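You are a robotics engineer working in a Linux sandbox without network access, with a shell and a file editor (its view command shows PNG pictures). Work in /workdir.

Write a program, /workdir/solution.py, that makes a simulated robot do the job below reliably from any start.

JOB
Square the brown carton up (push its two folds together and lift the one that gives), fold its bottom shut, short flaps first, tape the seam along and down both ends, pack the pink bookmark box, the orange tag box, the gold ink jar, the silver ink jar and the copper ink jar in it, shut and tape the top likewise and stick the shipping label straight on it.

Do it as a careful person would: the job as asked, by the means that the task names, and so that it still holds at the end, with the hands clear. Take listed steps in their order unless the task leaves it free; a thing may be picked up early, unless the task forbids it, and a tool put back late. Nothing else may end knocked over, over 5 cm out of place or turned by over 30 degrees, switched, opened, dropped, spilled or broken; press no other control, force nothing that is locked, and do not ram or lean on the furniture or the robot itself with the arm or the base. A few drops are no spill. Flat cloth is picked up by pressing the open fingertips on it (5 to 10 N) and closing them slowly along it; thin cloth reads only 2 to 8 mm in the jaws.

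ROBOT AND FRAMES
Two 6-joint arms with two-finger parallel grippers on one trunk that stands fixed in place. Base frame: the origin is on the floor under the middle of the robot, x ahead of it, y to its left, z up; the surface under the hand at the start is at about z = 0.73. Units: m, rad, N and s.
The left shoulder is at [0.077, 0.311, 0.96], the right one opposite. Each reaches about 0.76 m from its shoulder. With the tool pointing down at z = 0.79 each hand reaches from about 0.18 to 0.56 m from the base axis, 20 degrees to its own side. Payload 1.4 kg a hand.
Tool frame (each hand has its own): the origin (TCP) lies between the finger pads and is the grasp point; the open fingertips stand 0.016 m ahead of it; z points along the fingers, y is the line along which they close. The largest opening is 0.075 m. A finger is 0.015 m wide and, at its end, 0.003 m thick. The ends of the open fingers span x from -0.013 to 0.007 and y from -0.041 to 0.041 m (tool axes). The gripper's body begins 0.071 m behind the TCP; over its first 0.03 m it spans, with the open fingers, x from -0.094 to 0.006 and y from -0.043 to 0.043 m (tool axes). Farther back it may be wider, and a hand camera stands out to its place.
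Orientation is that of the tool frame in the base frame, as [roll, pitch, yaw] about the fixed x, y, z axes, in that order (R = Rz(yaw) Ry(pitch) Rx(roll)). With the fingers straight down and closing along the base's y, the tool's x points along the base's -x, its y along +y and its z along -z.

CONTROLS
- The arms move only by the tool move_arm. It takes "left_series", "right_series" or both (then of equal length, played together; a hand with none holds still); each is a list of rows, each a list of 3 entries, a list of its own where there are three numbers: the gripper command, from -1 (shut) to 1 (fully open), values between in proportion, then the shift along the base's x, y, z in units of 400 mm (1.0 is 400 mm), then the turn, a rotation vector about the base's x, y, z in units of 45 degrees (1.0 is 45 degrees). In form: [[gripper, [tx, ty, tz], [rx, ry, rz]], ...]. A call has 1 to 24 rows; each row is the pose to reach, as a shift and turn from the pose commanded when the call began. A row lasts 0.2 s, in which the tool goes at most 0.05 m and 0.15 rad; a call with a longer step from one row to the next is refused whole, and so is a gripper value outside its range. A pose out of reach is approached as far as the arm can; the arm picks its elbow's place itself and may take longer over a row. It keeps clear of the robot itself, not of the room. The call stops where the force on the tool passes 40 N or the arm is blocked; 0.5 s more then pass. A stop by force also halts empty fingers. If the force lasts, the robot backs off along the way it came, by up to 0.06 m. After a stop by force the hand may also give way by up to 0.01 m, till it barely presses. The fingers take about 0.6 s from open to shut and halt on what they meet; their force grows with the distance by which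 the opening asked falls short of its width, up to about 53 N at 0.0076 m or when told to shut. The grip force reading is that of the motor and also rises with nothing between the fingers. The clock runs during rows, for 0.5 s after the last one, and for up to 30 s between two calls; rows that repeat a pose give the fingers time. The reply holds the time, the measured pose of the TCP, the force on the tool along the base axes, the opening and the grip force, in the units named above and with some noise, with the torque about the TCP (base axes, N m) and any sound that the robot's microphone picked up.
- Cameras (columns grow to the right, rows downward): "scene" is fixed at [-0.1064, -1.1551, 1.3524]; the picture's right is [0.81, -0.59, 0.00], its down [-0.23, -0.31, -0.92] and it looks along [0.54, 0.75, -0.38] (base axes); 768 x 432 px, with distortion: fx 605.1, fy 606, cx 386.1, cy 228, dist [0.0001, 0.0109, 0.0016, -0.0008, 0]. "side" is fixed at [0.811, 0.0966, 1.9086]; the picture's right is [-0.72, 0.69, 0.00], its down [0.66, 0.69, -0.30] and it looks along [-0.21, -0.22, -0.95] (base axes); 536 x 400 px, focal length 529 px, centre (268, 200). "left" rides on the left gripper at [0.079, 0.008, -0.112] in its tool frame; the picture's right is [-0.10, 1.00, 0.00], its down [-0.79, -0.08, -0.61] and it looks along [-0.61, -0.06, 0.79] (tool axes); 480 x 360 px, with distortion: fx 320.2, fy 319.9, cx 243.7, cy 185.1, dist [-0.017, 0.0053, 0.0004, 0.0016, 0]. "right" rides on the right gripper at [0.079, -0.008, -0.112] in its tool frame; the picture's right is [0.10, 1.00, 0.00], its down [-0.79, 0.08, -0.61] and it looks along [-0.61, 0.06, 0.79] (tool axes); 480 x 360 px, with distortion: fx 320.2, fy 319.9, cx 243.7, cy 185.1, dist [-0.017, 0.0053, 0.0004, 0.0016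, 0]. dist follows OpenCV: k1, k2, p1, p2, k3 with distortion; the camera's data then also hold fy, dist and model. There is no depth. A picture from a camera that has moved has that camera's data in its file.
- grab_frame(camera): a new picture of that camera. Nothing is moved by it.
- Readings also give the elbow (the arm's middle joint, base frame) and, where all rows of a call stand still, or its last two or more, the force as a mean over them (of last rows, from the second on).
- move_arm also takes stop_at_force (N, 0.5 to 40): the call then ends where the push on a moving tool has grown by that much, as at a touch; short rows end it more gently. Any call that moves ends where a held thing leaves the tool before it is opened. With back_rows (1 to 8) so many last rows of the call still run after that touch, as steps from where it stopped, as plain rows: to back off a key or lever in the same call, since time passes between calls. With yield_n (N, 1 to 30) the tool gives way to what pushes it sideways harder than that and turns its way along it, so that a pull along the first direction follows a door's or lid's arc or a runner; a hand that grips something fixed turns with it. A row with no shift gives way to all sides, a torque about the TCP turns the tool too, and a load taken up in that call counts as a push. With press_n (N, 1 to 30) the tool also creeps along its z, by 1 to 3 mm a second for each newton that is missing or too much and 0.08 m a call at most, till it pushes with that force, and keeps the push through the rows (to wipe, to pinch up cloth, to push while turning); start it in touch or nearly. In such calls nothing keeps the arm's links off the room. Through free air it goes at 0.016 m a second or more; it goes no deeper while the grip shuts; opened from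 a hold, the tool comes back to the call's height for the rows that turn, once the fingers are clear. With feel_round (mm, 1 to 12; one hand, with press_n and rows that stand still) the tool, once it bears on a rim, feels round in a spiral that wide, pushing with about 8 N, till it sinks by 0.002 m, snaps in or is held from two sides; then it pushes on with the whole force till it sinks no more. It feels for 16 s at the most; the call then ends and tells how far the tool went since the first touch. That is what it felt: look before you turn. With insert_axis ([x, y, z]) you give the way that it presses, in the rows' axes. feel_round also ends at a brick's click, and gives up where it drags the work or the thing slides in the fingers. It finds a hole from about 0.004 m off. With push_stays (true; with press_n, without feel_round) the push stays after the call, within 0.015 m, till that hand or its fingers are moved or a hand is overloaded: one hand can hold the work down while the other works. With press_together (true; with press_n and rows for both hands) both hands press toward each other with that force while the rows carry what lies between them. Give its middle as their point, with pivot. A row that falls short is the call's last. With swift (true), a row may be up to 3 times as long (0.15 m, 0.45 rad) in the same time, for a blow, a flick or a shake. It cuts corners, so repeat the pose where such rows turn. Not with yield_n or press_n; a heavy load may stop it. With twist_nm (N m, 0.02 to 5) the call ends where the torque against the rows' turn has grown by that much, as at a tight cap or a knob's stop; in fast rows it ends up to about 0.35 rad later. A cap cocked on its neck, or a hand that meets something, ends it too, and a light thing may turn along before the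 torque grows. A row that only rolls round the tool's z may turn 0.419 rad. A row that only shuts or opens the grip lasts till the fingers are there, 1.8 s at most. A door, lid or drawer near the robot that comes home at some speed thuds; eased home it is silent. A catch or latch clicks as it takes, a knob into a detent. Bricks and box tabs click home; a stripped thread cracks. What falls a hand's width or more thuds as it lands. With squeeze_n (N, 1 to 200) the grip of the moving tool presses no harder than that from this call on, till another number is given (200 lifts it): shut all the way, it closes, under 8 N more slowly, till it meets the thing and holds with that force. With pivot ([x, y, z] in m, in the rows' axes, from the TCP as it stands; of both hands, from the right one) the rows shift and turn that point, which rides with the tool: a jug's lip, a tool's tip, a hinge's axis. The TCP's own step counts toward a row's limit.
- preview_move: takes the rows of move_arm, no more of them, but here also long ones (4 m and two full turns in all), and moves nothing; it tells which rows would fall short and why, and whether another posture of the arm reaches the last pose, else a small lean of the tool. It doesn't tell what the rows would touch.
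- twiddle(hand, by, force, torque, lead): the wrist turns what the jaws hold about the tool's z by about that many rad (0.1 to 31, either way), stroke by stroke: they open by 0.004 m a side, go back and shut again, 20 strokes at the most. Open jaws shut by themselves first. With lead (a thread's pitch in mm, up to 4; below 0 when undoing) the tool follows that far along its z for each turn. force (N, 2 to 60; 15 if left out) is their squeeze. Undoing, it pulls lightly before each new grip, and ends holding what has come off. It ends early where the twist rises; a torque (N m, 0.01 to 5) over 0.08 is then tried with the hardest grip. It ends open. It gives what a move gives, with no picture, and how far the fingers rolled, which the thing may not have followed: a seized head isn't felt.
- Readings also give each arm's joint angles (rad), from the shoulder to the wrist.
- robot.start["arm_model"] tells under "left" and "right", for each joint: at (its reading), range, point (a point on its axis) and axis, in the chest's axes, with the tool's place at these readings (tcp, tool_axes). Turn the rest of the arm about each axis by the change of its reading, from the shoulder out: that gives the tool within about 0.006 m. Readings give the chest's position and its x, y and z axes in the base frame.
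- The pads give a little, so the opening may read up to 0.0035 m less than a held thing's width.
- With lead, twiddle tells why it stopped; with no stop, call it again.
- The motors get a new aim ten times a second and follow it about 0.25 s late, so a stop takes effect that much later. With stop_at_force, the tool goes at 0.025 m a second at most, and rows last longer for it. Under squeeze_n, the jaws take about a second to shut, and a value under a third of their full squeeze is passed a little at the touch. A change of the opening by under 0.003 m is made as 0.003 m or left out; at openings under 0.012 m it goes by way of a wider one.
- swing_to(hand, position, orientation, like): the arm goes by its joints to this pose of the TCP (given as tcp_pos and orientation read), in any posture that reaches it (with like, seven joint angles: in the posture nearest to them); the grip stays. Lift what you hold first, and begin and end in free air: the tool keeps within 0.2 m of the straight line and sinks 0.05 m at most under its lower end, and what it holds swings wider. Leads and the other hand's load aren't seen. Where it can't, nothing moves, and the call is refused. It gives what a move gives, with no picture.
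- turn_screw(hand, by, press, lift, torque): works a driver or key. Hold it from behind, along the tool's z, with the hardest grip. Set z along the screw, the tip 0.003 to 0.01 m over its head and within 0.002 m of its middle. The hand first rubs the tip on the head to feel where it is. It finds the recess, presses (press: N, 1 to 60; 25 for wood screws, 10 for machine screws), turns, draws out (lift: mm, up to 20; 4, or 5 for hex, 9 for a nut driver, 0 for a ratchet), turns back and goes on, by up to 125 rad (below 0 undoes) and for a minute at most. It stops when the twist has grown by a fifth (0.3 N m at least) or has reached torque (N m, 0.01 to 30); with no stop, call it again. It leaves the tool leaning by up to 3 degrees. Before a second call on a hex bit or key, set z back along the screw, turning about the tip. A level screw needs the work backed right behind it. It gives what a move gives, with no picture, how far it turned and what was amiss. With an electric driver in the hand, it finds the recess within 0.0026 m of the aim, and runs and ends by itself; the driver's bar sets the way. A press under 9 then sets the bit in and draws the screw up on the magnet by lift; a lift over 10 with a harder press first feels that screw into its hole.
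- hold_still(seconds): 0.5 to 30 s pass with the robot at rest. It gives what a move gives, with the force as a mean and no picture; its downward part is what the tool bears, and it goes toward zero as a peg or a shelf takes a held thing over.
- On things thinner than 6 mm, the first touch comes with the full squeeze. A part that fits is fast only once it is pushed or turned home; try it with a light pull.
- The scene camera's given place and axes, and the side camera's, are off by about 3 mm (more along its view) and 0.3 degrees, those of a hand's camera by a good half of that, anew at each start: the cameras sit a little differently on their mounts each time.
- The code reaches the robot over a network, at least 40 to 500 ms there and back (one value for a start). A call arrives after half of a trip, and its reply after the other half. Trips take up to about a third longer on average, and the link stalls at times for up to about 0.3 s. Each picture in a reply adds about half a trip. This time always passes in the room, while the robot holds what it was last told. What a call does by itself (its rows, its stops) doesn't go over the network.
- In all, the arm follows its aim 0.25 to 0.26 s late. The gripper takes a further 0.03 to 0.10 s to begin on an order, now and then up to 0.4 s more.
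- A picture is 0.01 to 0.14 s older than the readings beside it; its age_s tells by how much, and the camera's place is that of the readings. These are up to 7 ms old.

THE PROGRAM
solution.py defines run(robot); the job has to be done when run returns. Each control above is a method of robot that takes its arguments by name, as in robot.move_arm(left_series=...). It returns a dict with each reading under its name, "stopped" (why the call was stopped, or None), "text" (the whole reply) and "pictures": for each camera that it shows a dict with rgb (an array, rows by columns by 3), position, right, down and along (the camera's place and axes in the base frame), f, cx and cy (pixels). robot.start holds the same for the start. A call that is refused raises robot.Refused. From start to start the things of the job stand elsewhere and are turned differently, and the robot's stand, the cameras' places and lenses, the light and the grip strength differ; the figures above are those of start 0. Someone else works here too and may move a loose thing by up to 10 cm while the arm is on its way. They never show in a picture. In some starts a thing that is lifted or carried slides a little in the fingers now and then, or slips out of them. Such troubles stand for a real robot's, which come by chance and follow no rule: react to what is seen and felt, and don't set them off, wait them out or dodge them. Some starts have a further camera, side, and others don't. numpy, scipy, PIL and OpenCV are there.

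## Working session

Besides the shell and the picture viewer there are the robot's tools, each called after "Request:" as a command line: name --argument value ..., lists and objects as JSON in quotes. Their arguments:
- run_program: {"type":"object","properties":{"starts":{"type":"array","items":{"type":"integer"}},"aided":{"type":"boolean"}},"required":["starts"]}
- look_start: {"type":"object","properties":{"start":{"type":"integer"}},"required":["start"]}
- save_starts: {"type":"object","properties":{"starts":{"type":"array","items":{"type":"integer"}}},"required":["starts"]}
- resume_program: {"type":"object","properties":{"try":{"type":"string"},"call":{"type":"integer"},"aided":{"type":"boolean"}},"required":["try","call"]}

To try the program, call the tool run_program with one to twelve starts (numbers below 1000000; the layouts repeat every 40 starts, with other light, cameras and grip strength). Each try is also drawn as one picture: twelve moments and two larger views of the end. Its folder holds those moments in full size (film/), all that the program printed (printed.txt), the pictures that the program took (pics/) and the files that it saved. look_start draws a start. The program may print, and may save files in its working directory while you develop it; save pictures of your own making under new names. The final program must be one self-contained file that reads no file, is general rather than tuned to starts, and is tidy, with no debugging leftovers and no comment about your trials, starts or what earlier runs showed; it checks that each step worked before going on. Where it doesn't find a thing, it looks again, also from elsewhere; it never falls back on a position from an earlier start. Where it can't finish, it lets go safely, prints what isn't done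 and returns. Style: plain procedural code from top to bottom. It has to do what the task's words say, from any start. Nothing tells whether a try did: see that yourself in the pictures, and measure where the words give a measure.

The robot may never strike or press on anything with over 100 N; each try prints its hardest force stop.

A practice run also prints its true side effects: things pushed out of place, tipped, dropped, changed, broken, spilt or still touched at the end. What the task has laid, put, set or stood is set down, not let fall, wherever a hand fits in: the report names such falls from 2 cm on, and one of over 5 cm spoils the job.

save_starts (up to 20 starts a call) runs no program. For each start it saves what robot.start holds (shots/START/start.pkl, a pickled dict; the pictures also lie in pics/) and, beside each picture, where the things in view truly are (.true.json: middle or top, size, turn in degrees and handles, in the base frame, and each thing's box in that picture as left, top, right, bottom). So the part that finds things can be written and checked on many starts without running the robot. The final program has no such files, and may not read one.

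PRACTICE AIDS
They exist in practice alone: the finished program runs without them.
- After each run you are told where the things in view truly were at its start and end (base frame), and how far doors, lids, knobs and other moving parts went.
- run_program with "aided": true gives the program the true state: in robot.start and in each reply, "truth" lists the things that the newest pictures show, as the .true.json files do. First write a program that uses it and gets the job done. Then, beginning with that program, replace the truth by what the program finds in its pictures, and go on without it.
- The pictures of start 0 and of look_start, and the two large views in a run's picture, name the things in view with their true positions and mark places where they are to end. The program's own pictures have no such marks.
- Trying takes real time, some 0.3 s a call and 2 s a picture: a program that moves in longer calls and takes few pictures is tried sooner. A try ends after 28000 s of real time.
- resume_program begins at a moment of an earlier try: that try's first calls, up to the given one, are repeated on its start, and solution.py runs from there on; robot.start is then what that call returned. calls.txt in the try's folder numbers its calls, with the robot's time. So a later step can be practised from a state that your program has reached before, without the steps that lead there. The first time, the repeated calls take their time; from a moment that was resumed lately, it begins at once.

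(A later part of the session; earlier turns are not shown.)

View /workdir/v/a.png

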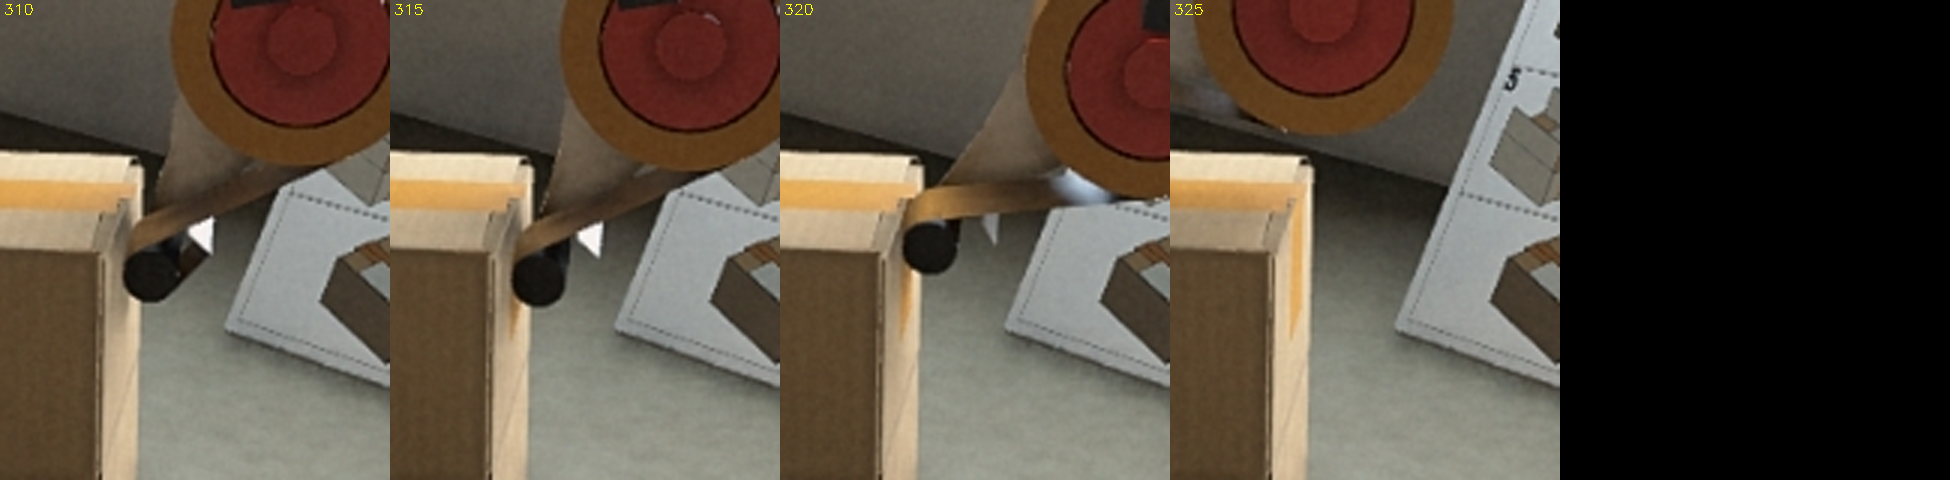

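```bash
cd /workdir; ls; wc -l src/*.py exp/*.py tools/*.py; cat m.sh lg.sh last.sh
```

```text
__pycache__
exp
last.sh
lg.sh
m.sh
mk.sh
old
pics
runs
shots
solution.py
src
start0
tools
v
   488 src/base.py
    63 src/carton.py
    79 src/dbg.py
   154 src/flaps.py
    71 src/gun.py
    72 src/square.py
   108 src/turn.py
    10 exp/a1.py
    10 exp/a2.py
    16 exp/a3.py
    60 exp/common.py
    23 exp/e1.py
    36 exp/e2.py
    19 exp/e3.py
    35 exp/e4.py
    23 exp/e5.py
    27 exp/f1.py
    13 exp/g1.py
    28 exp/g2.py
    20 exp/g3.py
    20 exp/p1.py
    25 exp/s1.py
    10 exp/s2.py
    15 exp/s3.py
    37 exp/s4.py
    44 exp/s5.py
    43 exp/s6.py
    38 exp/s7.py
    40 exp/s8.py
    49 exp/s9.py
    72 exp/view.py
    19 tools/blk.py
    73 tools/cal1.py
    57 tools/cal2.py
     8 tools/crop.py
    44 tools/dry.py
    10 tools/env.py
    23 tools/geo.py
    25 tools/k1.py
    19 tools/k2.py
    23 tools/k3.py
    19 tools/k4.py
    10 tools/k5.py
    22 tools/k6.py
    19 tools/k7.py
    31 tools/k8.py
    16 tools/k9.py
    25 tools/kin.py
    11 tools/lay.py
    18 tools/mos.py
    19 tools/ov.py
    17 tools/p1.py
     9 tools/strip.py
    39 tools/t.py
     9 tools/truth.py
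  2313 total
#!/bin/bash
cd /workdir; ./mk.sh src/base.py src/dbg.py src/carton.py exp/common.py $(for f in square turn flaps gun pack label; do [ -f src/$f.py ] && echo src/$f.py; done) exp/$1.py
#!/bin/bash
cd /workdir; d=$(ls -d runs/* | tail -1); echo $d; grep -E "${1:-.}" $d/log.txt | sed -e "s, w \[[^]]*\],," -e "s, fit .*,," | cut -c1-150 | tail -${2:-200}
#!/bin/bash
# last.sh [cols] [width] [grep pattern]
cd /workdir; d=$(ls -d runs/* | tail -1); echo $d
python3 tools/mos.py v/a.png ${1:-4} ${2:-480} $(ls $d/pics/*png | grep -v /000_ | grep -E "${3:-.}")
```

```bash
cd /workdir; cat src/base.py
```

```text
import numpy as np
import cv2
from scipy.ndimage import map_coordinates
from scipy.optimize import least_squares
from scipy.spatial.transform import Rotation

S = {}
HANDS = ('left', 'right')
OTHER = {'left': 'right', 'right': 'left'}
EX, EY, EZ = np.eye(3)
TABLE = 0.73
LOW = np.array([-2.58, -1.535, 0.035, -1.535, -1.535, -2.059])
HIGH = np.array([2.58, 2.059, 3.05, 1.535, 1.535, 2.059])
DRAG = np.radians([0.42, 1.0, 1.0, 1.0, 1.1, 0.85])
STIFF = np.array([80.0, 80.0, 80.0, 10.0, 10.0, 10.0])
TIP = np.array([0.001, 0.0, 0.016])
TIP_CORNERS = np.array([[x, y, 0.016] for x in (-0.004, 0.007) for y in (-0.002, 0.002)])


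class Trouble(Exception):
    pass


# ---------------------------------------------------------------- geometry

def vec(*a):
    return np.array(a, float)


def unit(v):
    v = np.asarray(v, float)
    return v / np.linalg.norm(v)


def heading(deg):
    return vec(np.cos(np.radians(deg)), np.sin(np.radians(deg)), 0)


def bearing(v):
    return np.degrees(np.arctan2(v[1], v[0]))


def wrap(deg, period=360):
    return (deg + period / 2) % period - period / 2


def from_rotvec(v):
    a = np.sqrt(v[0] * v[0] + v[1] * v[1] + v[2] * v[2])
    if a < 1e-12:
        return np.eye(3)
    K = np.array([[0, -v[2], v[1]], [v[2], 0, -v[0]], [-v[1], v[0], 0]]) / a
    return np.eye(3) + np.sin(a) * K + (1 - np.cos(a)) * K @ K


def rot(axis, deg):
    return from_rotvec(unit(axis) * np.radians(deg))


def turns(axis, a):
    """Rotations about base axis number axis, for an array of angles."""
    M, i, j = np.zeros(np.shape(a) + (3, 3)), (axis + 1) % 3, (axis + 2) % 3
    M[..., axis, axis] = 1
    M[..., i, i] = M[..., j, j] = np.cos(a)
    M[..., j, i], M[..., i, j] = np.sin(a), -np.sin(a)
    return M


def rotvec(R):
    return Rotation.from_matrix(R).as_rotvec()


def cross(a, b):
    return vec(a[1] * b[2] - a[2] * b[1], a[2] * b[0] - a[0] * b[2], a[0] * b[1] - a[1] * b[0])


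def frame(z, x):
    z = unit(z)
    x = unit(np.asarray(x, float) - z * np.dot(x, z))
    return np.stack([x, cross(z, x), z], 1)


def between(a, b, t):
    return a[0] + (b[0] - a[0]) * t, from_rotvec(rotvec(b[1] @ a[1].T) * t) @ a[1]


def shifted(a, by):
    return a[0] + by, a[1]


def tip_at(p, R, tip=TIP):
    return np.asarray(p, float) - R @ tip, R


def touching(p, R, into):
    """The tool pose whose shut fingertips just meet a surface at p, pressing along into."""
    lead = ((TIP_CORNERS - TIP) @ (into @ R)[..., None]).max(-2)
    return p - lead * into - R @ TIP, R


# ---------------------------------------------------------------- the arms' model

def shoulder(hand):
    return vec(0.06, 0.3 if hand == 'left' else -0.3, 0.96)


def links(hand, q):
    """Elbow, wrist and tool pose of the nominal arm at these joint angles."""
    turn, upper, lower = turns(2, q[..., 0]), q[..., 1, None], q[..., 1, None] + q[..., 2, None] - 0.2402
    ahead = turn[..., 0]
    elbow = shoulder(hand) + (0.02 + 0.264 * np.sin(upper)) * ahead + 0.264 * np.cos(upper) * EZ
    wrist = elbow + 0.2522 * (np.sin(lower) * ahead + np.cos(lower) * EZ)
    link = turn @ turns(1, q[..., 1] + q[..., 2] + q[..., 3] - np.pi / 2)
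    R = (link @ turns(2, q[..., 4]) @ turns(0, q[..., 5]))[..., ::-1] * vec(-1, 1, 1)
    return elbow, wrist, wrist + 0.074 * link[..., 0] + 0.1663 * R[..., 2] + 0.044 * R[..., 0], R


def forward(hand, q):
    return links(hand, q)[2:]


def inverse(hand, p, R):
    """The joint angles of the nominal arm for a tool pose; the elbow comes out beyond straight where it is too far."""
    x, z = R[..., 0], R[..., 2]
    w = p - 0.1663 * z - 0.044 * x - shoulder(hand)
    q1 = np.arctan2(w[..., 1], w[..., 0])
    turn = turns(2, q1)
    q5 = np.arcsin(np.clip((z * turn[..., 1]).sum(-1), -1, 1))
    pitch = (np.arctan2(-z[..., 2], (z * turn[..., 0]).sum(-1)) + 2) % (2 * np.pi) - 2
    link = turn @ turns(1, pitch) @ turns(2, q5)
    q6 = np.arctan2((x * link[..., 1]).sum(-1), -(x * link[..., 2]).sum(-1))
    r, h = np.hypot(w[..., 0], w[..., 1]) - 0.02 - 0.074 * np.cos(pitch), w[..., 2] + 0.074 * np.sin(pitch)
    c = (r * r + h * h - 0.264 ** 2 - 0.2522 ** 2) / (2 * 0.264 * 0.2522)
    bend = np.where(c < 1, np.arccos(np.clip(c, -1, 1)), 1 - c)
    q2 = np.arctan2(r, h) - np.arctan2(0.2522 * np.sin(bend), 0.264 + 0.2522 * np.cos(bend))
    q3 = bend + 0.2402
    return np.stack([q1, q2, q3, pitch - (q2 + q3 - np.pi / 2), q5, q6], -1)


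def true_pose(hand, q, fault=None):
    """Where the tool really is at these joint readings, given the arm's joint offsets and the shift and tilt of its base."""
    fault = S['fault'][hand] if fault is None else fault
    p, R = forward(hand, q + fault[:6])
    B = from_rotvec(vec(fault[9], fault[10], 0))
    return shoulder(hand) + (p - shoulder(hand)) @ B.T + fault[6:9], B @ R


def joints(hand, p, R):
    """The joint readings that bring the tool to a true pose."""
    fault = S['fault'][hand]
    B = from_rotvec(vec(-fault[9], -fault[10], 0))
    return inverse(hand, shoulder(hand) + (p - fault[6:9] - shoulder(hand)) @ B.T, B @ R) - fault[:6]


def strain(hand, q, force, point):
    """How far the soft joints must be led for a point of the tool to push with this force."""
    p, R = forward(hand, q + np.vstack([np.zeros(6), np.eye(6) * 1e-4]))
    tips = p + R @ point
    return (tips[1:] - tips[0]) @ force / 1e-4 / STIFF


def slack(q):
    """How far the joints stay from their ends (rad); below 0 they are out of range."""
    return np.minimum(np.minimum(q - LOW, HIGH - q).min(-1), q[..., 2] - 0.45)


def room(hand, p, R):
    return slack(joints(hand, p, R))


def read_pose(hand, reply=None):
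    r = reply or S['last']
    return vec(*r[hand + '_tcp_pos']), Rotation.from_euler('xyz', r[hand + '_orientation']).as_matrix()


def read_joints(hand):
    return inverse(hand, *read_pose(hand))


def pose(hand):
    return true_pose(hand, read_joints(hand))


def goal(hand):
    return true_pose(hand, S['want'][hand])


def tip(hand):
    p, R = pose(hand)
    return p + R @ S['point'][hand]


def width(hand):
    return S['last'][hand + '_gripper_width']


# ---------------------------------------------------------------- moving

def begin(robot):
    S.update(robot=robot, last=robot.start, things={})
    for key in ('aim', 'want'):
        S[key] = {h: read_joints(h) for h in HANDS}
    for key, n in (('fault', 11), ('way', 6), ('trim', 6), ('push', 3), ('load', 4), ('held', (0, 4))):
        S[key] = {h: np.zeros(n) for h in HANDS}
    S['grip'] = {h: 1.0 for h in HANDS}
    S['point'] = {h: TIP for h in HANDS}


def steps(a, b, step, turn):
    return max(1, int(np.ceil(max(np.linalg.norm(b[0] - a[0]) / step, np.linalg.norm(rotvec(b[1] @ a[1].T)) / turn))))


def play(plan, **options):
    """Runs equally long lists of (joint angles, push) for one hand or both, leading each joint by its friction and load."""
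    aims = {}
    for h, path in plan.items():
        if min(slack(q) for q, _ in path) < 0.02:
            raise Trouble('a pose is out of the %s arm\'s reach' % h)
    for h, path in plan.items():
        aims[h] = [forward(h, S['aim'][h])]
        for q, push in path:
            S['way'][h] = np.clip(S['way'][h] + (q - S['want'][h]) / 0.005, -1, 1)
            S['trim'][h] = S['trim'][h] * np.exp(-np.abs(q - S['want'][h]).max() / 0.6)
            lead = DRAG * S['way'][h] + S['trim'][h]
            lead += strain(h, q, push, S['point'][h]) + strain(h, q, S['load'][h][3] * EZ, S['load'][h][:3])
            aims[h].append(forward(h, np.clip(q + lead, np.maximum(LOW + 0.01, vec(-9, -9, 0.3, -9, -9, -9)), HIGH - 0.01)))
            S['want'][h], S['push'][h] = q, push
    rows = []
    for i in range(len(path)):
        n = max(steps(a[i], a[i + 1], 0.049, 0.147) for a in aims.values())
        rows += [{h: between(a[i], a[i + 1], (k + 1) / n) for h, a in aims.items()} for k in range(n)]
    for i in range(0, len(rows), 24):
        series = {}
        for h in plan:
            p0, R0 = forward(h, S['aim'][h])
            series[h + '_series'] = [[float(S['grip'][h]), ((row[h][0] - p0) / 0.4).tolist(), (rotvec(row[h][1] @ R0.T) / (np.pi / 4)).tolist()]
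                                     for row in rows[i:i + 24]]
            S['aim'][h] = inverse(h, *rows[i:i + 24][-1][h])
        reply = S['last'] = S['robot'].move_arm(**series, **options)
        trace(reply, plan)
        if reply['stopped'] or 'out of reach' in reply['text']:
            for h in plan:
                S['aim'][h], S['want'][h] = read_joints(h), read_joints(h)
                for key in ('way', 'trim', 'push'):
                    S[key][h] = S[key][h] * 0
            return False
    return True


def move(step=0.03, turn=0.12, rest=1, options=None, **ways):
    """Moves one hand or both along straight lines through lists of (place, axes) or (place, axes, push); two lists go together."""
    count, plan = max(len(w) for w in ways.values()), {h: [] for h in ways}
    for h, way in ways.items():
        way = [goal(h) + (S['push'][h],)] + list(way) + [way[-1]] * (count - len(way))
        for i in range(count):
            way[i + 1] = (tuple(way[i + 1]) + way[i][2:])[:3]
        ways[h] = way
    for i in range(count):
        n = max(max(steps(w[i], w[i + 1], step, turn), int(np.ceil(np.linalg.norm(w[i + 1][2] - w[i][2]) / 2))) for w in ways.values())
        for h, w in ways.items():
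            plan[h] += [(joints(h, *between(w[i], w[i + 1], t)), w[i][2] + (w[i + 1][2] - w[i][2]) * t) for t in np.arange(1, n + 1) / n]
    return play({h: path + path[-1:] * rest for h, path in plan.items()}, **(options or {}))


def go(hand, *poses, **kw):
    return move(**{hand: poses}, **kw)


def push(**forces):
    return move(**{h: [goal(h) + (f,)] for h, f in forces.items()})


def stay(*hands, rows=2, **options):
    return play({h: [(S['want'][h], S['push'][h])] * rows for h in hands}, **options)


def settle(*hands, tol=0.0015, tries=3):
    """Leads the joints of hands in free air on till they stand where they are wanted."""
    for _ in range(tries):
        off = [h for h in hands if np.linalg.norm(tip(h) - goal(h)[0] - goal(h)[1] @ S['point'][h]) > tol]
        if not off:
            return
        for h in off:
            miss = S['want'][h] - read_joints(h)
            miss[np.abs(miss) < 0.002] = 0
            way = S['way'][h]
            S['trim'][h] = np.clip(S['trim'][h] + 0.8 * miss * np.abs(way), -0.12, 0.12)
            S['way'][h] = np.where(miss == 0, way, np.sign(miss) * np.where(way * miss > 0, 1, 0.7))
        stay(*off)


def open_to(hand, opening):
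    """Sets the opening that the fingers take with the next move."""
    S['grip'][hand] = np.clip(opening / 0.0375 - 1, -1, 1)


def grip(hand, opening, rows=3, **options):
    open_to(hand, opening)
    stay(hand, rows=rows, **options)
    return width(hand)


# ---------------------------------------------------------------- planning

def box(middle, axes, half):
    return np.asarray(middle, float), axes, np.asarray(half, float)


def obstacles(*but):
    """The table, the robot's trunk and the known things as boxes, without those named."""
    fixed = [box([0.7, 0, TABLE - 0.2], np.eye(3), [0.55, 2, 0.2]), box([-0.13, 0, 0.58], np.eye(3), [0.3, 0.42, 0.3]),
             box([-0.19, 0, 0.9], np.eye(3), [0.3, 0.35, 0.1])]
    return fixed + [b for name, boxes in S['things'].items() if name not in but for b in boxes]


def hand_shape(hand, opening=None):
    """Balls that cover a hand and what it holds: tool x, y, z, radius and the gap that each should keep."""
    half = ((S['grip'][hand] + 1) * 0.0375 if opening is None else opening) / 2
    balls = []
    for d in np.arange(0.012, 0.088, 0.005):
        thick = 0.002 + 0.176 * d + 0.18 * max(0, d - 0.025)
        balls += [[x, y, 0.016 - d, 0, 0.13 * d] for x in (0.007, -0.004 - 0.9 * d) for y in (-half - thick, half + thick)]
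    balls += [[0.002 - 0.45 * d, side * (half + 0.36 * d - 0.012), 0.016 - d, 0.01, 0.008] for d in (0.05, 0.072) for side in (-1, 1)]
    balls += [[x, y, -0.086, 0.016, 0.012] for x in (-0.08, -0.056, -0.032, -0.008) for y in (-0.03, 0, 0.03)]
    balls += [[0.079, 0, -0.115, 0.02, 0.012], [0.05, 0, -0.125, 0.01, 0.012], [0.02, 0, -0.13, 0.012, 0.012]]
    balls += [[-0.044, 0, z, 0.036, 0.015] for z in (-0.125, -0.166, -0.2)]
    return np.vstack([balls, np.c_[S['held'][hand], np.full(len(S['held'][hand]), 0.012)]])


def arm_balls(hand, q, shape):
    """The middles of the balls of a hand and its arm at joint readings q, with their radii and gaps."""
    p, R = true_pose(hand, q)
    q = q + S['fault'][hand][:6]
    elbow, wrist = links(hand, q)[:2]
    link = turns(2, q[..., 0]) @ turns(1, q[..., 1] + q[..., 2] + q[..., 3] - np.pi / 2)
    motor = [wrist + link @ vec(x, 0, z) for x, z in ((0.074, 0.06), (0.074, 0.095), (0.035, 0.03))]
    arm = np.stack(motor + [wrist + (elbow - wrist) * t for t in (0, 0.25, 0.5, 0.75, 1)], -2)
    middles = np.concatenate([p[..., None, :] + shape[:, :3] @ R.swapaxes(-1, -2), arm], -2)
    return middles, np.r_[shape[:, 3], [0.036] * 3, [0.045] * 5], np.r_[shape[:, 4], [0.02] * 8]


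def gaps(middles, boxes):
    """The distance of points from the nearest box; below 0 inside."""
    flat, best = middles.reshape(-1, 3).astype(np.float32), np.inf
    for middle, axes, half in boxes:
        d = np.abs(flat @ axes.astype(np.float32) - (middle @ axes).astype(np.float32)) - half.astype(np.float32)
        outside = np.maximum(d, 0)
        best = np.minimum(best, np.sqrt(np.einsum('ij,ij->i', outside, outside)) + np.minimum(np.maximum(np.maximum(d[:, 0], d[:, 1]), d[:, 2]), 0))
    return best.reshape(middles.shape[:-1])


def apart(middles, hand, q):
    """The distance of points from an arm that stands at q."""
    others, radii, _ = arm_balls(hand, q, hand_shape(hand))
    keep = np.r_[np.arange(0, 64, 7), np.arange(64, len(radii))]
    d = np.sqrt(np.maximum((middles ** 2).sum(-1)[..., None] - 2 * middles @ others[keep].T + (others[keep] ** 2).sum(-1), 0))
    return (d - np.maximum(radii[keep], 0.012)).min(-1)


def tool_axes():
    """Orientations of the tool all over the lower half of the sphere."""
    if 'axes' not in S:
        S['axes'] = np.array([rot(heading(az + 90), -tilt) @ frame(-EZ, heading(spin))
                              for tilt in range(0, 91, 10) for az in np.linspace(0, 360, int(24 * np.sin(np.radians(tilt))) + 1, endpoint=False)
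                              for spin in range(0, 360, 20)])
    return S['axes']


def pose_costs(hand, p, R, boxes, other=None, opening=None, soft=()):
    """What speaks against each of many tool poses: joints near their ends, boxes and the other arm too near.
    The fingers' ends may touch the soft boxes."""
    q = joints(hand, p, R)
    free = slack(q)
    cost, ok = np.full(len(q), np.inf), free > 0.08
    if ok.any():
        middles, radii, gap = arm_balls(hand, q[ok], hand_shape(hand, opening))
        d = gaps(middles, boxes)
        if len(soft):
            d[:, 12:] = np.minimum(d[:, 12:], gaps(middles[:, 12:], soft) + 0.003)
        if other is not None:
            d = np.minimum(d, apart(middles, OTHER[hand], other) - 0.01)
        clear = ((d - radii) / gap).min(-1)
        wrist = np.linalg.norm((middles[:, -5] - shoulder(hand))[:, :2], axis=1)
        cost[ok] = (np.maximum(0.45 - free[ok], 0) / 0.25) ** 2 + (np.maximum(0.16 - wrist, 0) / 0.03) ** 2
        cost[ok] += (np.maximum(1.3 - clear, 0) / 0.6) ** 2 + (np.maximum(0.5 - clear, 0) / 0.12) ** 2
    return cost


def touches(at, into, **more):
    """A stage at which the shut fingertips meet a surface."""
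    return dict(poses=touching(at, tool_axes(), into), opening=0, **more)


def pinches(at, normal, opening, **more):
    """A stage at which the fingers close along a normal."""
    first = frame(cross(normal, vec(0.3, 0.2, 1)), normal)[:, [1, 0, 2]] * vec(-1, 1, 1)
    R = np.array([rot(normal, a) @ first * flip for a in range(0, 360, 5) for flip in (vec(1, 1, 1), vec(-1, -1, 1))])
    return dict(poses=(np.tile(at, (len(R), 1)), R), opening=opening, **more)


def plan(hand, stages):
    """Picks a tool pose for each stage, so that the hand keeps clear and turns little.
    A stage holds poses, opening and boxes, and perhaps soft (boxes), other (the other arm's joints),
    back (how far the tool must be able to draw back), turn (which it should follow from the stage before) and dislike (a cost of its axes)."""
    layers = []
    for stage in stages:
        p, R = stage['poses']
        cost = stage['dislike'](R) if 'dislike' in stage else 0
        for back in {0, stage.get('back', 0)}:
            cost = cost + pose_costs(hand, p - back * R[..., 2], R, stage['boxes'], stage.get('other'), stage['opening'], stage.get('soft', ()))
        keep = np.argsort(cost)[:500]
        keep = keep[cost[keep] < 60]
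        if not len(keep):
            return None, np.inf
        total, came = cost[keep], None
        if layers:
            before, sofar, _ = layers[-1]
            turned = stage.get('turn', np.eye(3)) @ before[1]
            swing = np.arccos(np.clip((R[keep].reshape(-1, 9) @ turned.reshape(-1, 9).T - 1) / 2, -1, 1))
            options = sofar + (swing / 0.5) ** 2 + 0.6 * swing + 100 * (swing > 0.9)
            came, total = options.argmin(1), total + options.min(1)
        layers.append(((p[keep], R[keep]), total, came))
    k, poses = layers[-1][1].argmin(), []
    cost = layers[-1][1][k]
    for (p, R), _, came in layers[::-1]:
        poses.insert(0, (p[k], R[k]))
        k = k if came is None else came[k]
    return poses, cost


def easiest(hand, ways, boxes, opening=None):
    """Of (extra cost, list of poses), the list that the arm can follow most easily, with its cost."""
    costs = [extra + pose_costs(hand, np.array([p[0] for p in way]), np.array([p[1] for p in way]), boxes, None, opening).max() for extra, way in ways]
    return ways[int(np.argmin(costs))][1], min(costs)


def joint_line(corners, step):
    path = [corners[0][None]]
    for a, b in zip(corners, corners[1:]):
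        n = int(np.abs(b - a).max() / step) + 1
        path.append(a + (b - a) * np.arange(1, n + 1)[:, None] / n)
    return np.vstack(path)


def travel(hand, target, boxes=None):
    """Takes a hand by its joints to a pose, on a way that keeps clear of the boxes and of the other arm."""
    boxes, shape = obstacles() if boxes is None else boxes, hand_shape(hand)
    shape = np.vstack([shape, np.r_[TIP, 0.008, 0]])

    def clearance(q):
        middles, radii, _ = arm_balls(hand, q, shape)
        return (np.minimum(gaps(middles, boxes), apart(middles, OTHER[hand], S['want'][OTHER[hand]]) - 0.01) - radii).min(-1)

    q0, q1 = S['want'][hand], joints(hand, *target)
    ends = clearance(np.array([q0, q1]))
    ways, chance = [[q0, q1]], np.random.default_rng(0)
    for k in range(300):
        lift = [vec(0, -chance.uniform(0, 0.25 + k / 300), 0, 0, 0, 0) + chance.normal(0, 0.04 + k / 900, 6) for _ in range(2)]
        t = chance.uniform(0, 0.4, 2) * (k % 2)
        ways.append([q0, q0 + (q1 - q0) * t[0] + lift[0], q1 + (q0 - q1) * t[1] + lift[1], q1])
    best = -np.inf, None
    for way in sorted(ways, key=lambda w: np.abs(np.diff(w, axis=0)).max(1).sum()):
        q = joint_line(way, 0.05)
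        if slack(q).min() < min(0.08, slack(q0), slack(q1)):
            continue
        need = np.minimum(0.03, np.minimum(ends[0] - 0.003 + 0.06 * np.abs(q - q0).max(1), ends[1] - 0.003 + 0.06 * np.abs(q - q1).max(1)))
        best = max(best, ((clearance(q) - need).min(), way), key=lambda b: b[0])
        if best[0] >= 0:
            break
    log('travel', hand, round(best[0], 3), ends.round(3))
    if best[0] < -0.02:
        raise Trouble('the %s arm finds no free way' % hand)
    if not play({hand: [(q, np.zeros(3)) for q in joint_line(best[1], 0.1)[1:]] + [(q1, np.zeros(3))]}):
        raise Trouble('the %s arm was stopped on its way' % hand)




def withdraw(hand, by):
    """Shifts the fingertips, leaning the tool as far as the arm needs to get there."""
    p, R = goal(hand)
    axis = cross(p - shoulder(hand), EZ)
    poses = [tip_at(p + R @ TIP + by, rot(axis, lean) @ R) for lean in (0, 6, -6, 12, -12, 18, 26, 34)]
    go(hand, max(poses, key=lambda pose: min(room(hand, *pose), 0.15)) + (np.zeros(3),))


def park(hand):
    way = heading(10 if hand == 'left' else -25)
    travel(hand, tip_at(shoulder(hand) + 0.33 * way + 0.03 * EZ, frame(0.5 * way - EZ, -way)))
```

```bash
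cd /workdir; cat src/carton.py src/square.py src/turn.py
```

```text
# ---------------------------------------------------------------- the carton's model

LONG, WIDE, TALL, CARD, FLAP = 0.22, 0.15, 0.101, 0.0035, 0.0763


def carton(middle, axes, opened, flaps):
    """Axes: along the long walls, across them, bottom to top. Flaps: four at the bottom, four at the top, in degrees inward."""
    return {'middle': np.asarray(middle, float), 'axes': axes, 'opened': float(opened), 'flaps': np.asarray(flaps, float)}


def folds(c):
    """The middles of the four folds; wall k runs from fold k to the next, and walls 0 and 2 are the long ones."""
    u, v, _ = c['axes'].T
    half = WIDE / 2 * (np.sin(np.radians(c['opened'])) * v - np.cos(np.radians(c['opened'])) * u)
    return c['middle'] + np.array([-LONG / 2 * u - half, LONG / 2 * u - half, LONG / 2 * u + half, -LONG / 2 * u + half])


def hinge(c, k):
    """Middle of the hinge of flap k, with the directions along it, out of the wall and out of the carton's end."""
    a, b = folds(c)[[k % 4, (k + 1) % 4]]
    along, end = unit(b - a), c['axes'][:, 2] * (1 if k > 3 else -1)
    out = cross(along, c['axes'][:, 2])
    return (a + b) / 2 + out * CARD / 2 + end * (0.047 if k % 2 else 0.051), along, out, end


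def flap_frame(c, k, angle=None):
    """The hinge of flap k, the direction from it to the flap's edge and the flap's outer normal."""
    at, _, out, end = hinge(c, k)
    a = np.radians(c['flaps'][k] if angle is None else angle)
    return at, np.cos(a) * end - np.sin(a) * out, np.cos(a) * out + np.sin(a) * end


def plates(c):
    """The four walls and the eight flaps as boxes."""
    walls, flaps = [], []
    for k in range(8):
        at, along, out, end = hinge(c, k)
        _, reach, normal = flap_frame(c, k)
        half = (WIDE if k % 2 else LONG) / 2
        flaps.append(box(at + reach * FLAP / 2, np.stack([along, reach, normal], 1), [half - 0.003, FLAP / 2, CARD / 2]))
        if k < 4:
            walls.append(box(at - end * ((at - c['middle']) @ end), np.stack([along, end, out], 1), [half, TALL / 2, CARD / 2]))
    return walls + flaps


def moved(c, turn=np.eye(3), about=None, by=0):
    about = c['middle'] if about is None else about
    return dict(c, middle=about + turn @ (c['middle'] - about) + by, axes=turn @ c['axes'])


def corners(boxes):
    signs = np.array([[x, y, z] for x in (-1, 1) for y in (-1, 1) for z in (-1, 1)])
    return np.vstack([middle + (signs * half) @ axes.T for middle, axes, half in boxes])


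def on_table(c):
    return moved(c, by=(TABLE - corners(plates(c))[:, 2].min()) * EZ)


def note_carton(c):
    S['carton'], S['things']['carton'] = c, plates(c)


# ---------------------------------------------------------------- squaring the carton up

FACE = vec(0.007, 0, 0.016)


def stop_pose(foot, u, lean, tilt, height):
    """The left fingers as a stop at the carton's left fold."""
    return touching(foot + height * EZ, rot(cross(u, EZ), -lean) @ rot(u, -tilt) @ frame(-EZ, cross(EZ, u)), -EZ)


def lifter_pose(foot, u, opened, lean, tilt):
    """The flat of the right fingers leaning over the fold that gives."""
    a = np.radians(opened)
    fold = foot - LONG * u + WIDE * (np.sin(a) * EZ - np.cos(a) * u) - min(opened / 15, 1) * (0.002 * EZ + 0.003 * u)
    return tip_at(fold + 0.001 * EZ, rot(cross(u, EZ), -lean) @ frame(-EZ, u) @ rot(EX, tilt), FACE)


def diagonal_push(u, opened, force, down):
    a = np.radians(opened)
    slope = min(np.tan(0.6 * a), WIDE * np.sin(a) / (LONG + WIDE * np.cos(a))) if opened < 90 else 0.7
    return -force * u - down * EZ, force * (u - slope * EZ)


def square_up(place, yaw):
    c, boxes = S['carton'], obstacles('carton')[1:]
    u = c['axes'][:, 0]
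    foot, u2 = folds(c)[1] * vec(1, 1, 0) + TABLE * EZ + 0.001 * u, heading(yaw)
    foot2 = place + TABLE * EZ + LONG / 2 * u2
    S['point']['right'] = FACE
    (stop, _), cost = easiest('left', [((lean - 20) / 40 + abs(tilt - 5) / 40, [(*stop_pose(foot, u, lean, tilt, h), lean, tilt) for h in (0, 0.04)])
                                       for lean in (20, 30, 40) for tilt in (5, 15, 25, 35)], boxes, 0)
    lifter, cost2 = easiest('right', [(abs(tilt) / 40, [(*lifter_pose(foot, u, a, 14, tilt), tilt) for a in (0, 75)]) for tilt in range(-40, 41, 10)], boxes, 0)
    lean, tilt, spin = stop[2], stop[3], lifter[0][2]
    late, cost3 = easiest('right', [(abs(t) / 80, [(*lifter_pose(foot2, u2, a, l, t), t) for a, l in ((75, 5), (100, 14), (135, 25))]) for t in range(-50, 51, 10)], boxes, 0)
    log('square', lean, tilt, spin, late[0][2], cost, cost2, cost3)

    def at(gap, height, rise):
        return dict(left=[stop_pose(foot + gap * u, u, lean, tilt, height)], right=[shifted(lifter_pose(foot, u, 0, 14, spin), rise * EZ - gap * u)])

    for hand, way in at(0.02, 0.04, 0.04).items():
        S['grip'][hand] = -1
        travel(hand, way[0])
    move(**at(0.014, 0.008, 0.009), step=0.015)
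    settle(*HANDS, tries=2)
    move(**at(0.014, -0.004, 0), step=0.003)
    push(left=-3 * EZ)
    move(**at(0, -0.002, 0), step=0.003)
    push(left=-8 * u - 3 * EZ, right=6 * u)
    go('right', *at(0, 0, 0.023)['right'], step=0.005)
    push(left=-26 * u - 8 * EZ, right=26 * u)
    for opened, force in ((15, 26), (20, 22), (25, 18), (30, 15), (40, 10), (50, 7), (60, 5), (75, 4)):
        left, right = diagonal_push(u, opened, force, 2 + force / 5)
        move(left=[stop_pose(foot, u, lean, tilt, -0.002) + (left,)], right=[lifter_pose(foot, u, opened, 14, spin) + (right,)], step=0.01, rest=0)
    true_carton('scene')

    def bent(t, opened, force, off=0):
        way = heading(bearing(u) + t * wrap(yaw - bearing(u)))
        left, right = diagonal_push(way, opened, force, 0)
        late_lean = np.interp(opened, [80, 100, 135], [14 - 9 * t, 14, 25])
        return dict(left=[stop_pose(foot + (foot2 - foot) * t, way, max(lean, np.interp(opened, [75, 90], [0, 62])), tilt + (5 - tilt) * t, np.interp(opened, [75, 90], [0.004, 0.02])) + (left,)],
                    right=[shifted(lifter_pose(foot + (foot2 - foot) * t, way, opened, late_lean, spin + (late[0][2] - spin) * t), off * EZ) + (right,)])

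    for t, opened in ((0.1, 75), (0.4, 75), (0.7, 75), (1, 75), (1, 90), (1, 105), (1, 120), (1, 135)):
        move(**bent(t, opened, 4), step=0.01, rest=0)
        if opened in (75, 135): true_carton('scene')
    wait(2)
    for opened, off in ((120, 0), (105, 0.002), (95, 0.008), (90, 0.018)):
        move(**bent(1, opened, 0, off), step=0.01, rest=0)
    move(left=[shifted(goal('left'), 0.04 * u2 + 0.03 * EZ)], right=[shifted(goal('right'), 0.01 * EZ - 0.04 * u2)])
    S['point']['right'] = TIP


# ---------------------------------------------------------------- turning the carton over

def clasp_spots(c, spot, across):
    """The two places on opposite walls where the fingertips meet the carton, each with the way into the wall."""
    u, v, w = c['axes'].T
    slant = unit(folds(c)[2] - folds(c)[1])
    if across == 0:
        middle, reach, normal = c['middle'] + spot[1] * slant + spot[2] * w, (LONG / 2 + CARD) * u, cross(slant, w)
    else:
        middle, reach, normal = c['middle'] + spot[0] * u + spot[2] * w, (WIDE / 2 + CARD) * v * (slant @ v), v
    return {1: (middle + reach, -normal), -1: (middle - reach, normal)}


def carry(states, spot, across, force=5):
    """Clasps the carton between the two hands' fingertips and takes them where they are in each of the states."""
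    line = [c['axes'][:, across] for c in states]
    side = {'left': 1 if sum(line)[1] > 0 else -1}
    side['right'] = -side['left']
    ways, inward = {}, {}
    for hand in HANDS:
        S['grip'][hand], stages = -1, []
        for i, c in enumerate(states):
            at, into = clasp_spots(c, spot, across)[side[hand]]
            stages.append(touches(at, into, boxes=obstacles('carton'), soft=plates(c), turn=rot(EZ, bearing(line[i]) - bearing(line[i - 1]))))
        ways[hand], cost = plan(hand, stages)
        inward[hand] = [-side[hand] * d for d in line]
        log('carry', hand, round(cost, 1), [(R[:, 2].round(2), R[:, 0].round(1)) for p, R in ways[hand][::len(states) - 1]])
    for hand in HANDS:
        travel(hand, shifted(ways[hand][0], -0.025 * inward[hand][0]))
    settle(*HANDS, tries=1)
    move(**{h: [shifted(ways[h][0], -0.002 * inward[h][0])] for h in HANDS}, step=0.01, rest=0)
    move(**{h: [ways[h][0] + (force * inward[h][0],)] for h in HANDS})
    true_carton('scene')
    for i in range(1, len(states)):
        move(**{h: [ways[h][i] + (force * inward[h][i] + 0.5 * EZ,)] for h in HANDS}, step=0.015, turn=0.08)
        t = true_carton('scene'); log('   fingers in carton', [(1000 * t['axes'].T @ (tip(h) - t['middle'])).round(0) for h in HANDS])
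    push(left=np.zeros(3), right=np.zeros(3))
    move(**{h: [shifted(ways[h][-1], -0.03 * inward[h][-1])] for h in HANDS}, step=0.015)
    note_carton(states[-1])


def tipping(c, spot, axis, angle, place, yaw):
    """States of a carton that is lifted at a spot, swings about a level axis and is set down at a place, turned by yaw."""
    def state(share, swung, turned, lift):
        s = on_table(moved(c, rot(EZ, yaw * turned) @ rot(axis, angle * swung)))
        start, end = c['middle'] + c['axes'] @ spot, place + rot(EZ, yaw) @ rot(axis, angle) @ c['axes'] @ spot
        return moved(s, by=(start + (end - start) * share - s['middle'] - s['axes'] @ spot) * vec(1, 1, 0) + lift * EZ)

    return [c, state(0, 0.25, 0, 0), state(0, 0.5, 0, 0), state(0, 0.75, 0, 0.004), state(0.4, 0.9, 0.4, 0.01), state(0.8, 1, 0.8, 0.012), state(1, 1, 1, -0.002)]


def swinging(c, axis, angle, place, yaw):
    """States of a carton that is lifted, tipped about a level axis, turned by yaw and set down at a place."""
    def state(share, lift):
        s = on_table(moved(c, rot(EZ, yaw * share ** 1.5) @ rot(axis, angle * min(1, 1.15 * share))))
        return moved(s, by=(place - c['middle']) * vec(1, 1, 0) * share + lift * EZ)

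    count = int(max(abs(angle), abs(yaw)) / 20) + 2
    return [c] + [state(i / count, 0.018) for i in range(count + 1)] + [state(1, 0)]


def flap_holds(hand, states, flaps):
    """The easiest way to take the carton through its states by one of these flaps: cost and tool poses."""
    best, c, boxes = (np.inf, None), states[0], obstacles('carton')
    for k in flaps:
        at, reach, normal = flap_frame(c, k)
        spots = [at + reach * (FLAP - 0.018) + hinge(c, k)[1] * side for side in (-0.025, 0, 0.025)]
        p, R = [np.concatenate(part) for part in zip(*[pinches(spot, normal, 0)['poses'] for spot in spots])]
        cost = sum(pose_costs(hand, p - back * R[..., 2], R, boxes + plates(c), None, 0.035) for back in (0, 0.06))
        p, R, cost = p[cost < 20], R[cost < 20], cost[cost < 20]
        way = [(s['middle'] + (p - c['middle']) @ c['axes'] @ s['axes'].T, s['axes'] @ c['axes'].T @ R) for s in states]
        if len(cost):
            cost = cost + np.max([pose_costs(hand, p, R, boxes) for p, R in way + [(way[-1][0] - 0.06 * way[-1][1][..., 2], way[-1][1])]], 0)
            i = cost.argmin()
            best = min(best, (cost[i], [(p[i], R[i]) for p, R in way]), key=lambda b: b[0])
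    return best


def take_round(choices, flaps):
    """Takes the carton by a flap through the easiest of several lists of states."""
    (cost, way), states = min(((flap_holds('right', states, flaps), states) for states in choices), key=lambda b: b[0][0])
    log('round', cost, [i for i, s in enumerate(choices) if s is states], way and [way[i][1][:, 2].round(2) for i in (0, -1)])
    S['grip']['right'] = 0.035 / 0.0375 - 1
    travel('right', shifted(way[0], -0.06 * way[0][1][:, 2]))
    settle('right', tries=1)
    go('right', way[0], step=0.02)
    grip('right', 0, rows=4, squeeze_n=15)
    go('right', *way[1:-1], step=0.02, turn=0.1)
    true_carton('scene')
    go('right', shifted(way[-1], -0.003 * EZ), step=0.006)
    grip('right', 0.035, squeeze_n=200)
    go('right', shifted(way[-1], -0.06 * way[-1][1][:, 2]))
    note_carton(states[-1])


def stand_up(end, place):
    """Stands the lying carton at a place with this end up."""
    c = S['carton']
    axis = cross(hinge(c, 4 * end)[3], EZ)
    take_round([swinging(c, axis, 90, place, yaw) for yaw in range(-150, -90, 10)], range(4 * end, 4 * end + 4))


def slew(end, place, yaw):
    """Brings the standing carton to a place, its long walls along yaw."""
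    c = S['carton']
    take_round([swinging(c, EX, 0, place, wrap(yaw - bearing(c['axes'][:, 0]), 180))], range(4 * end, 4 * end + 4))
```

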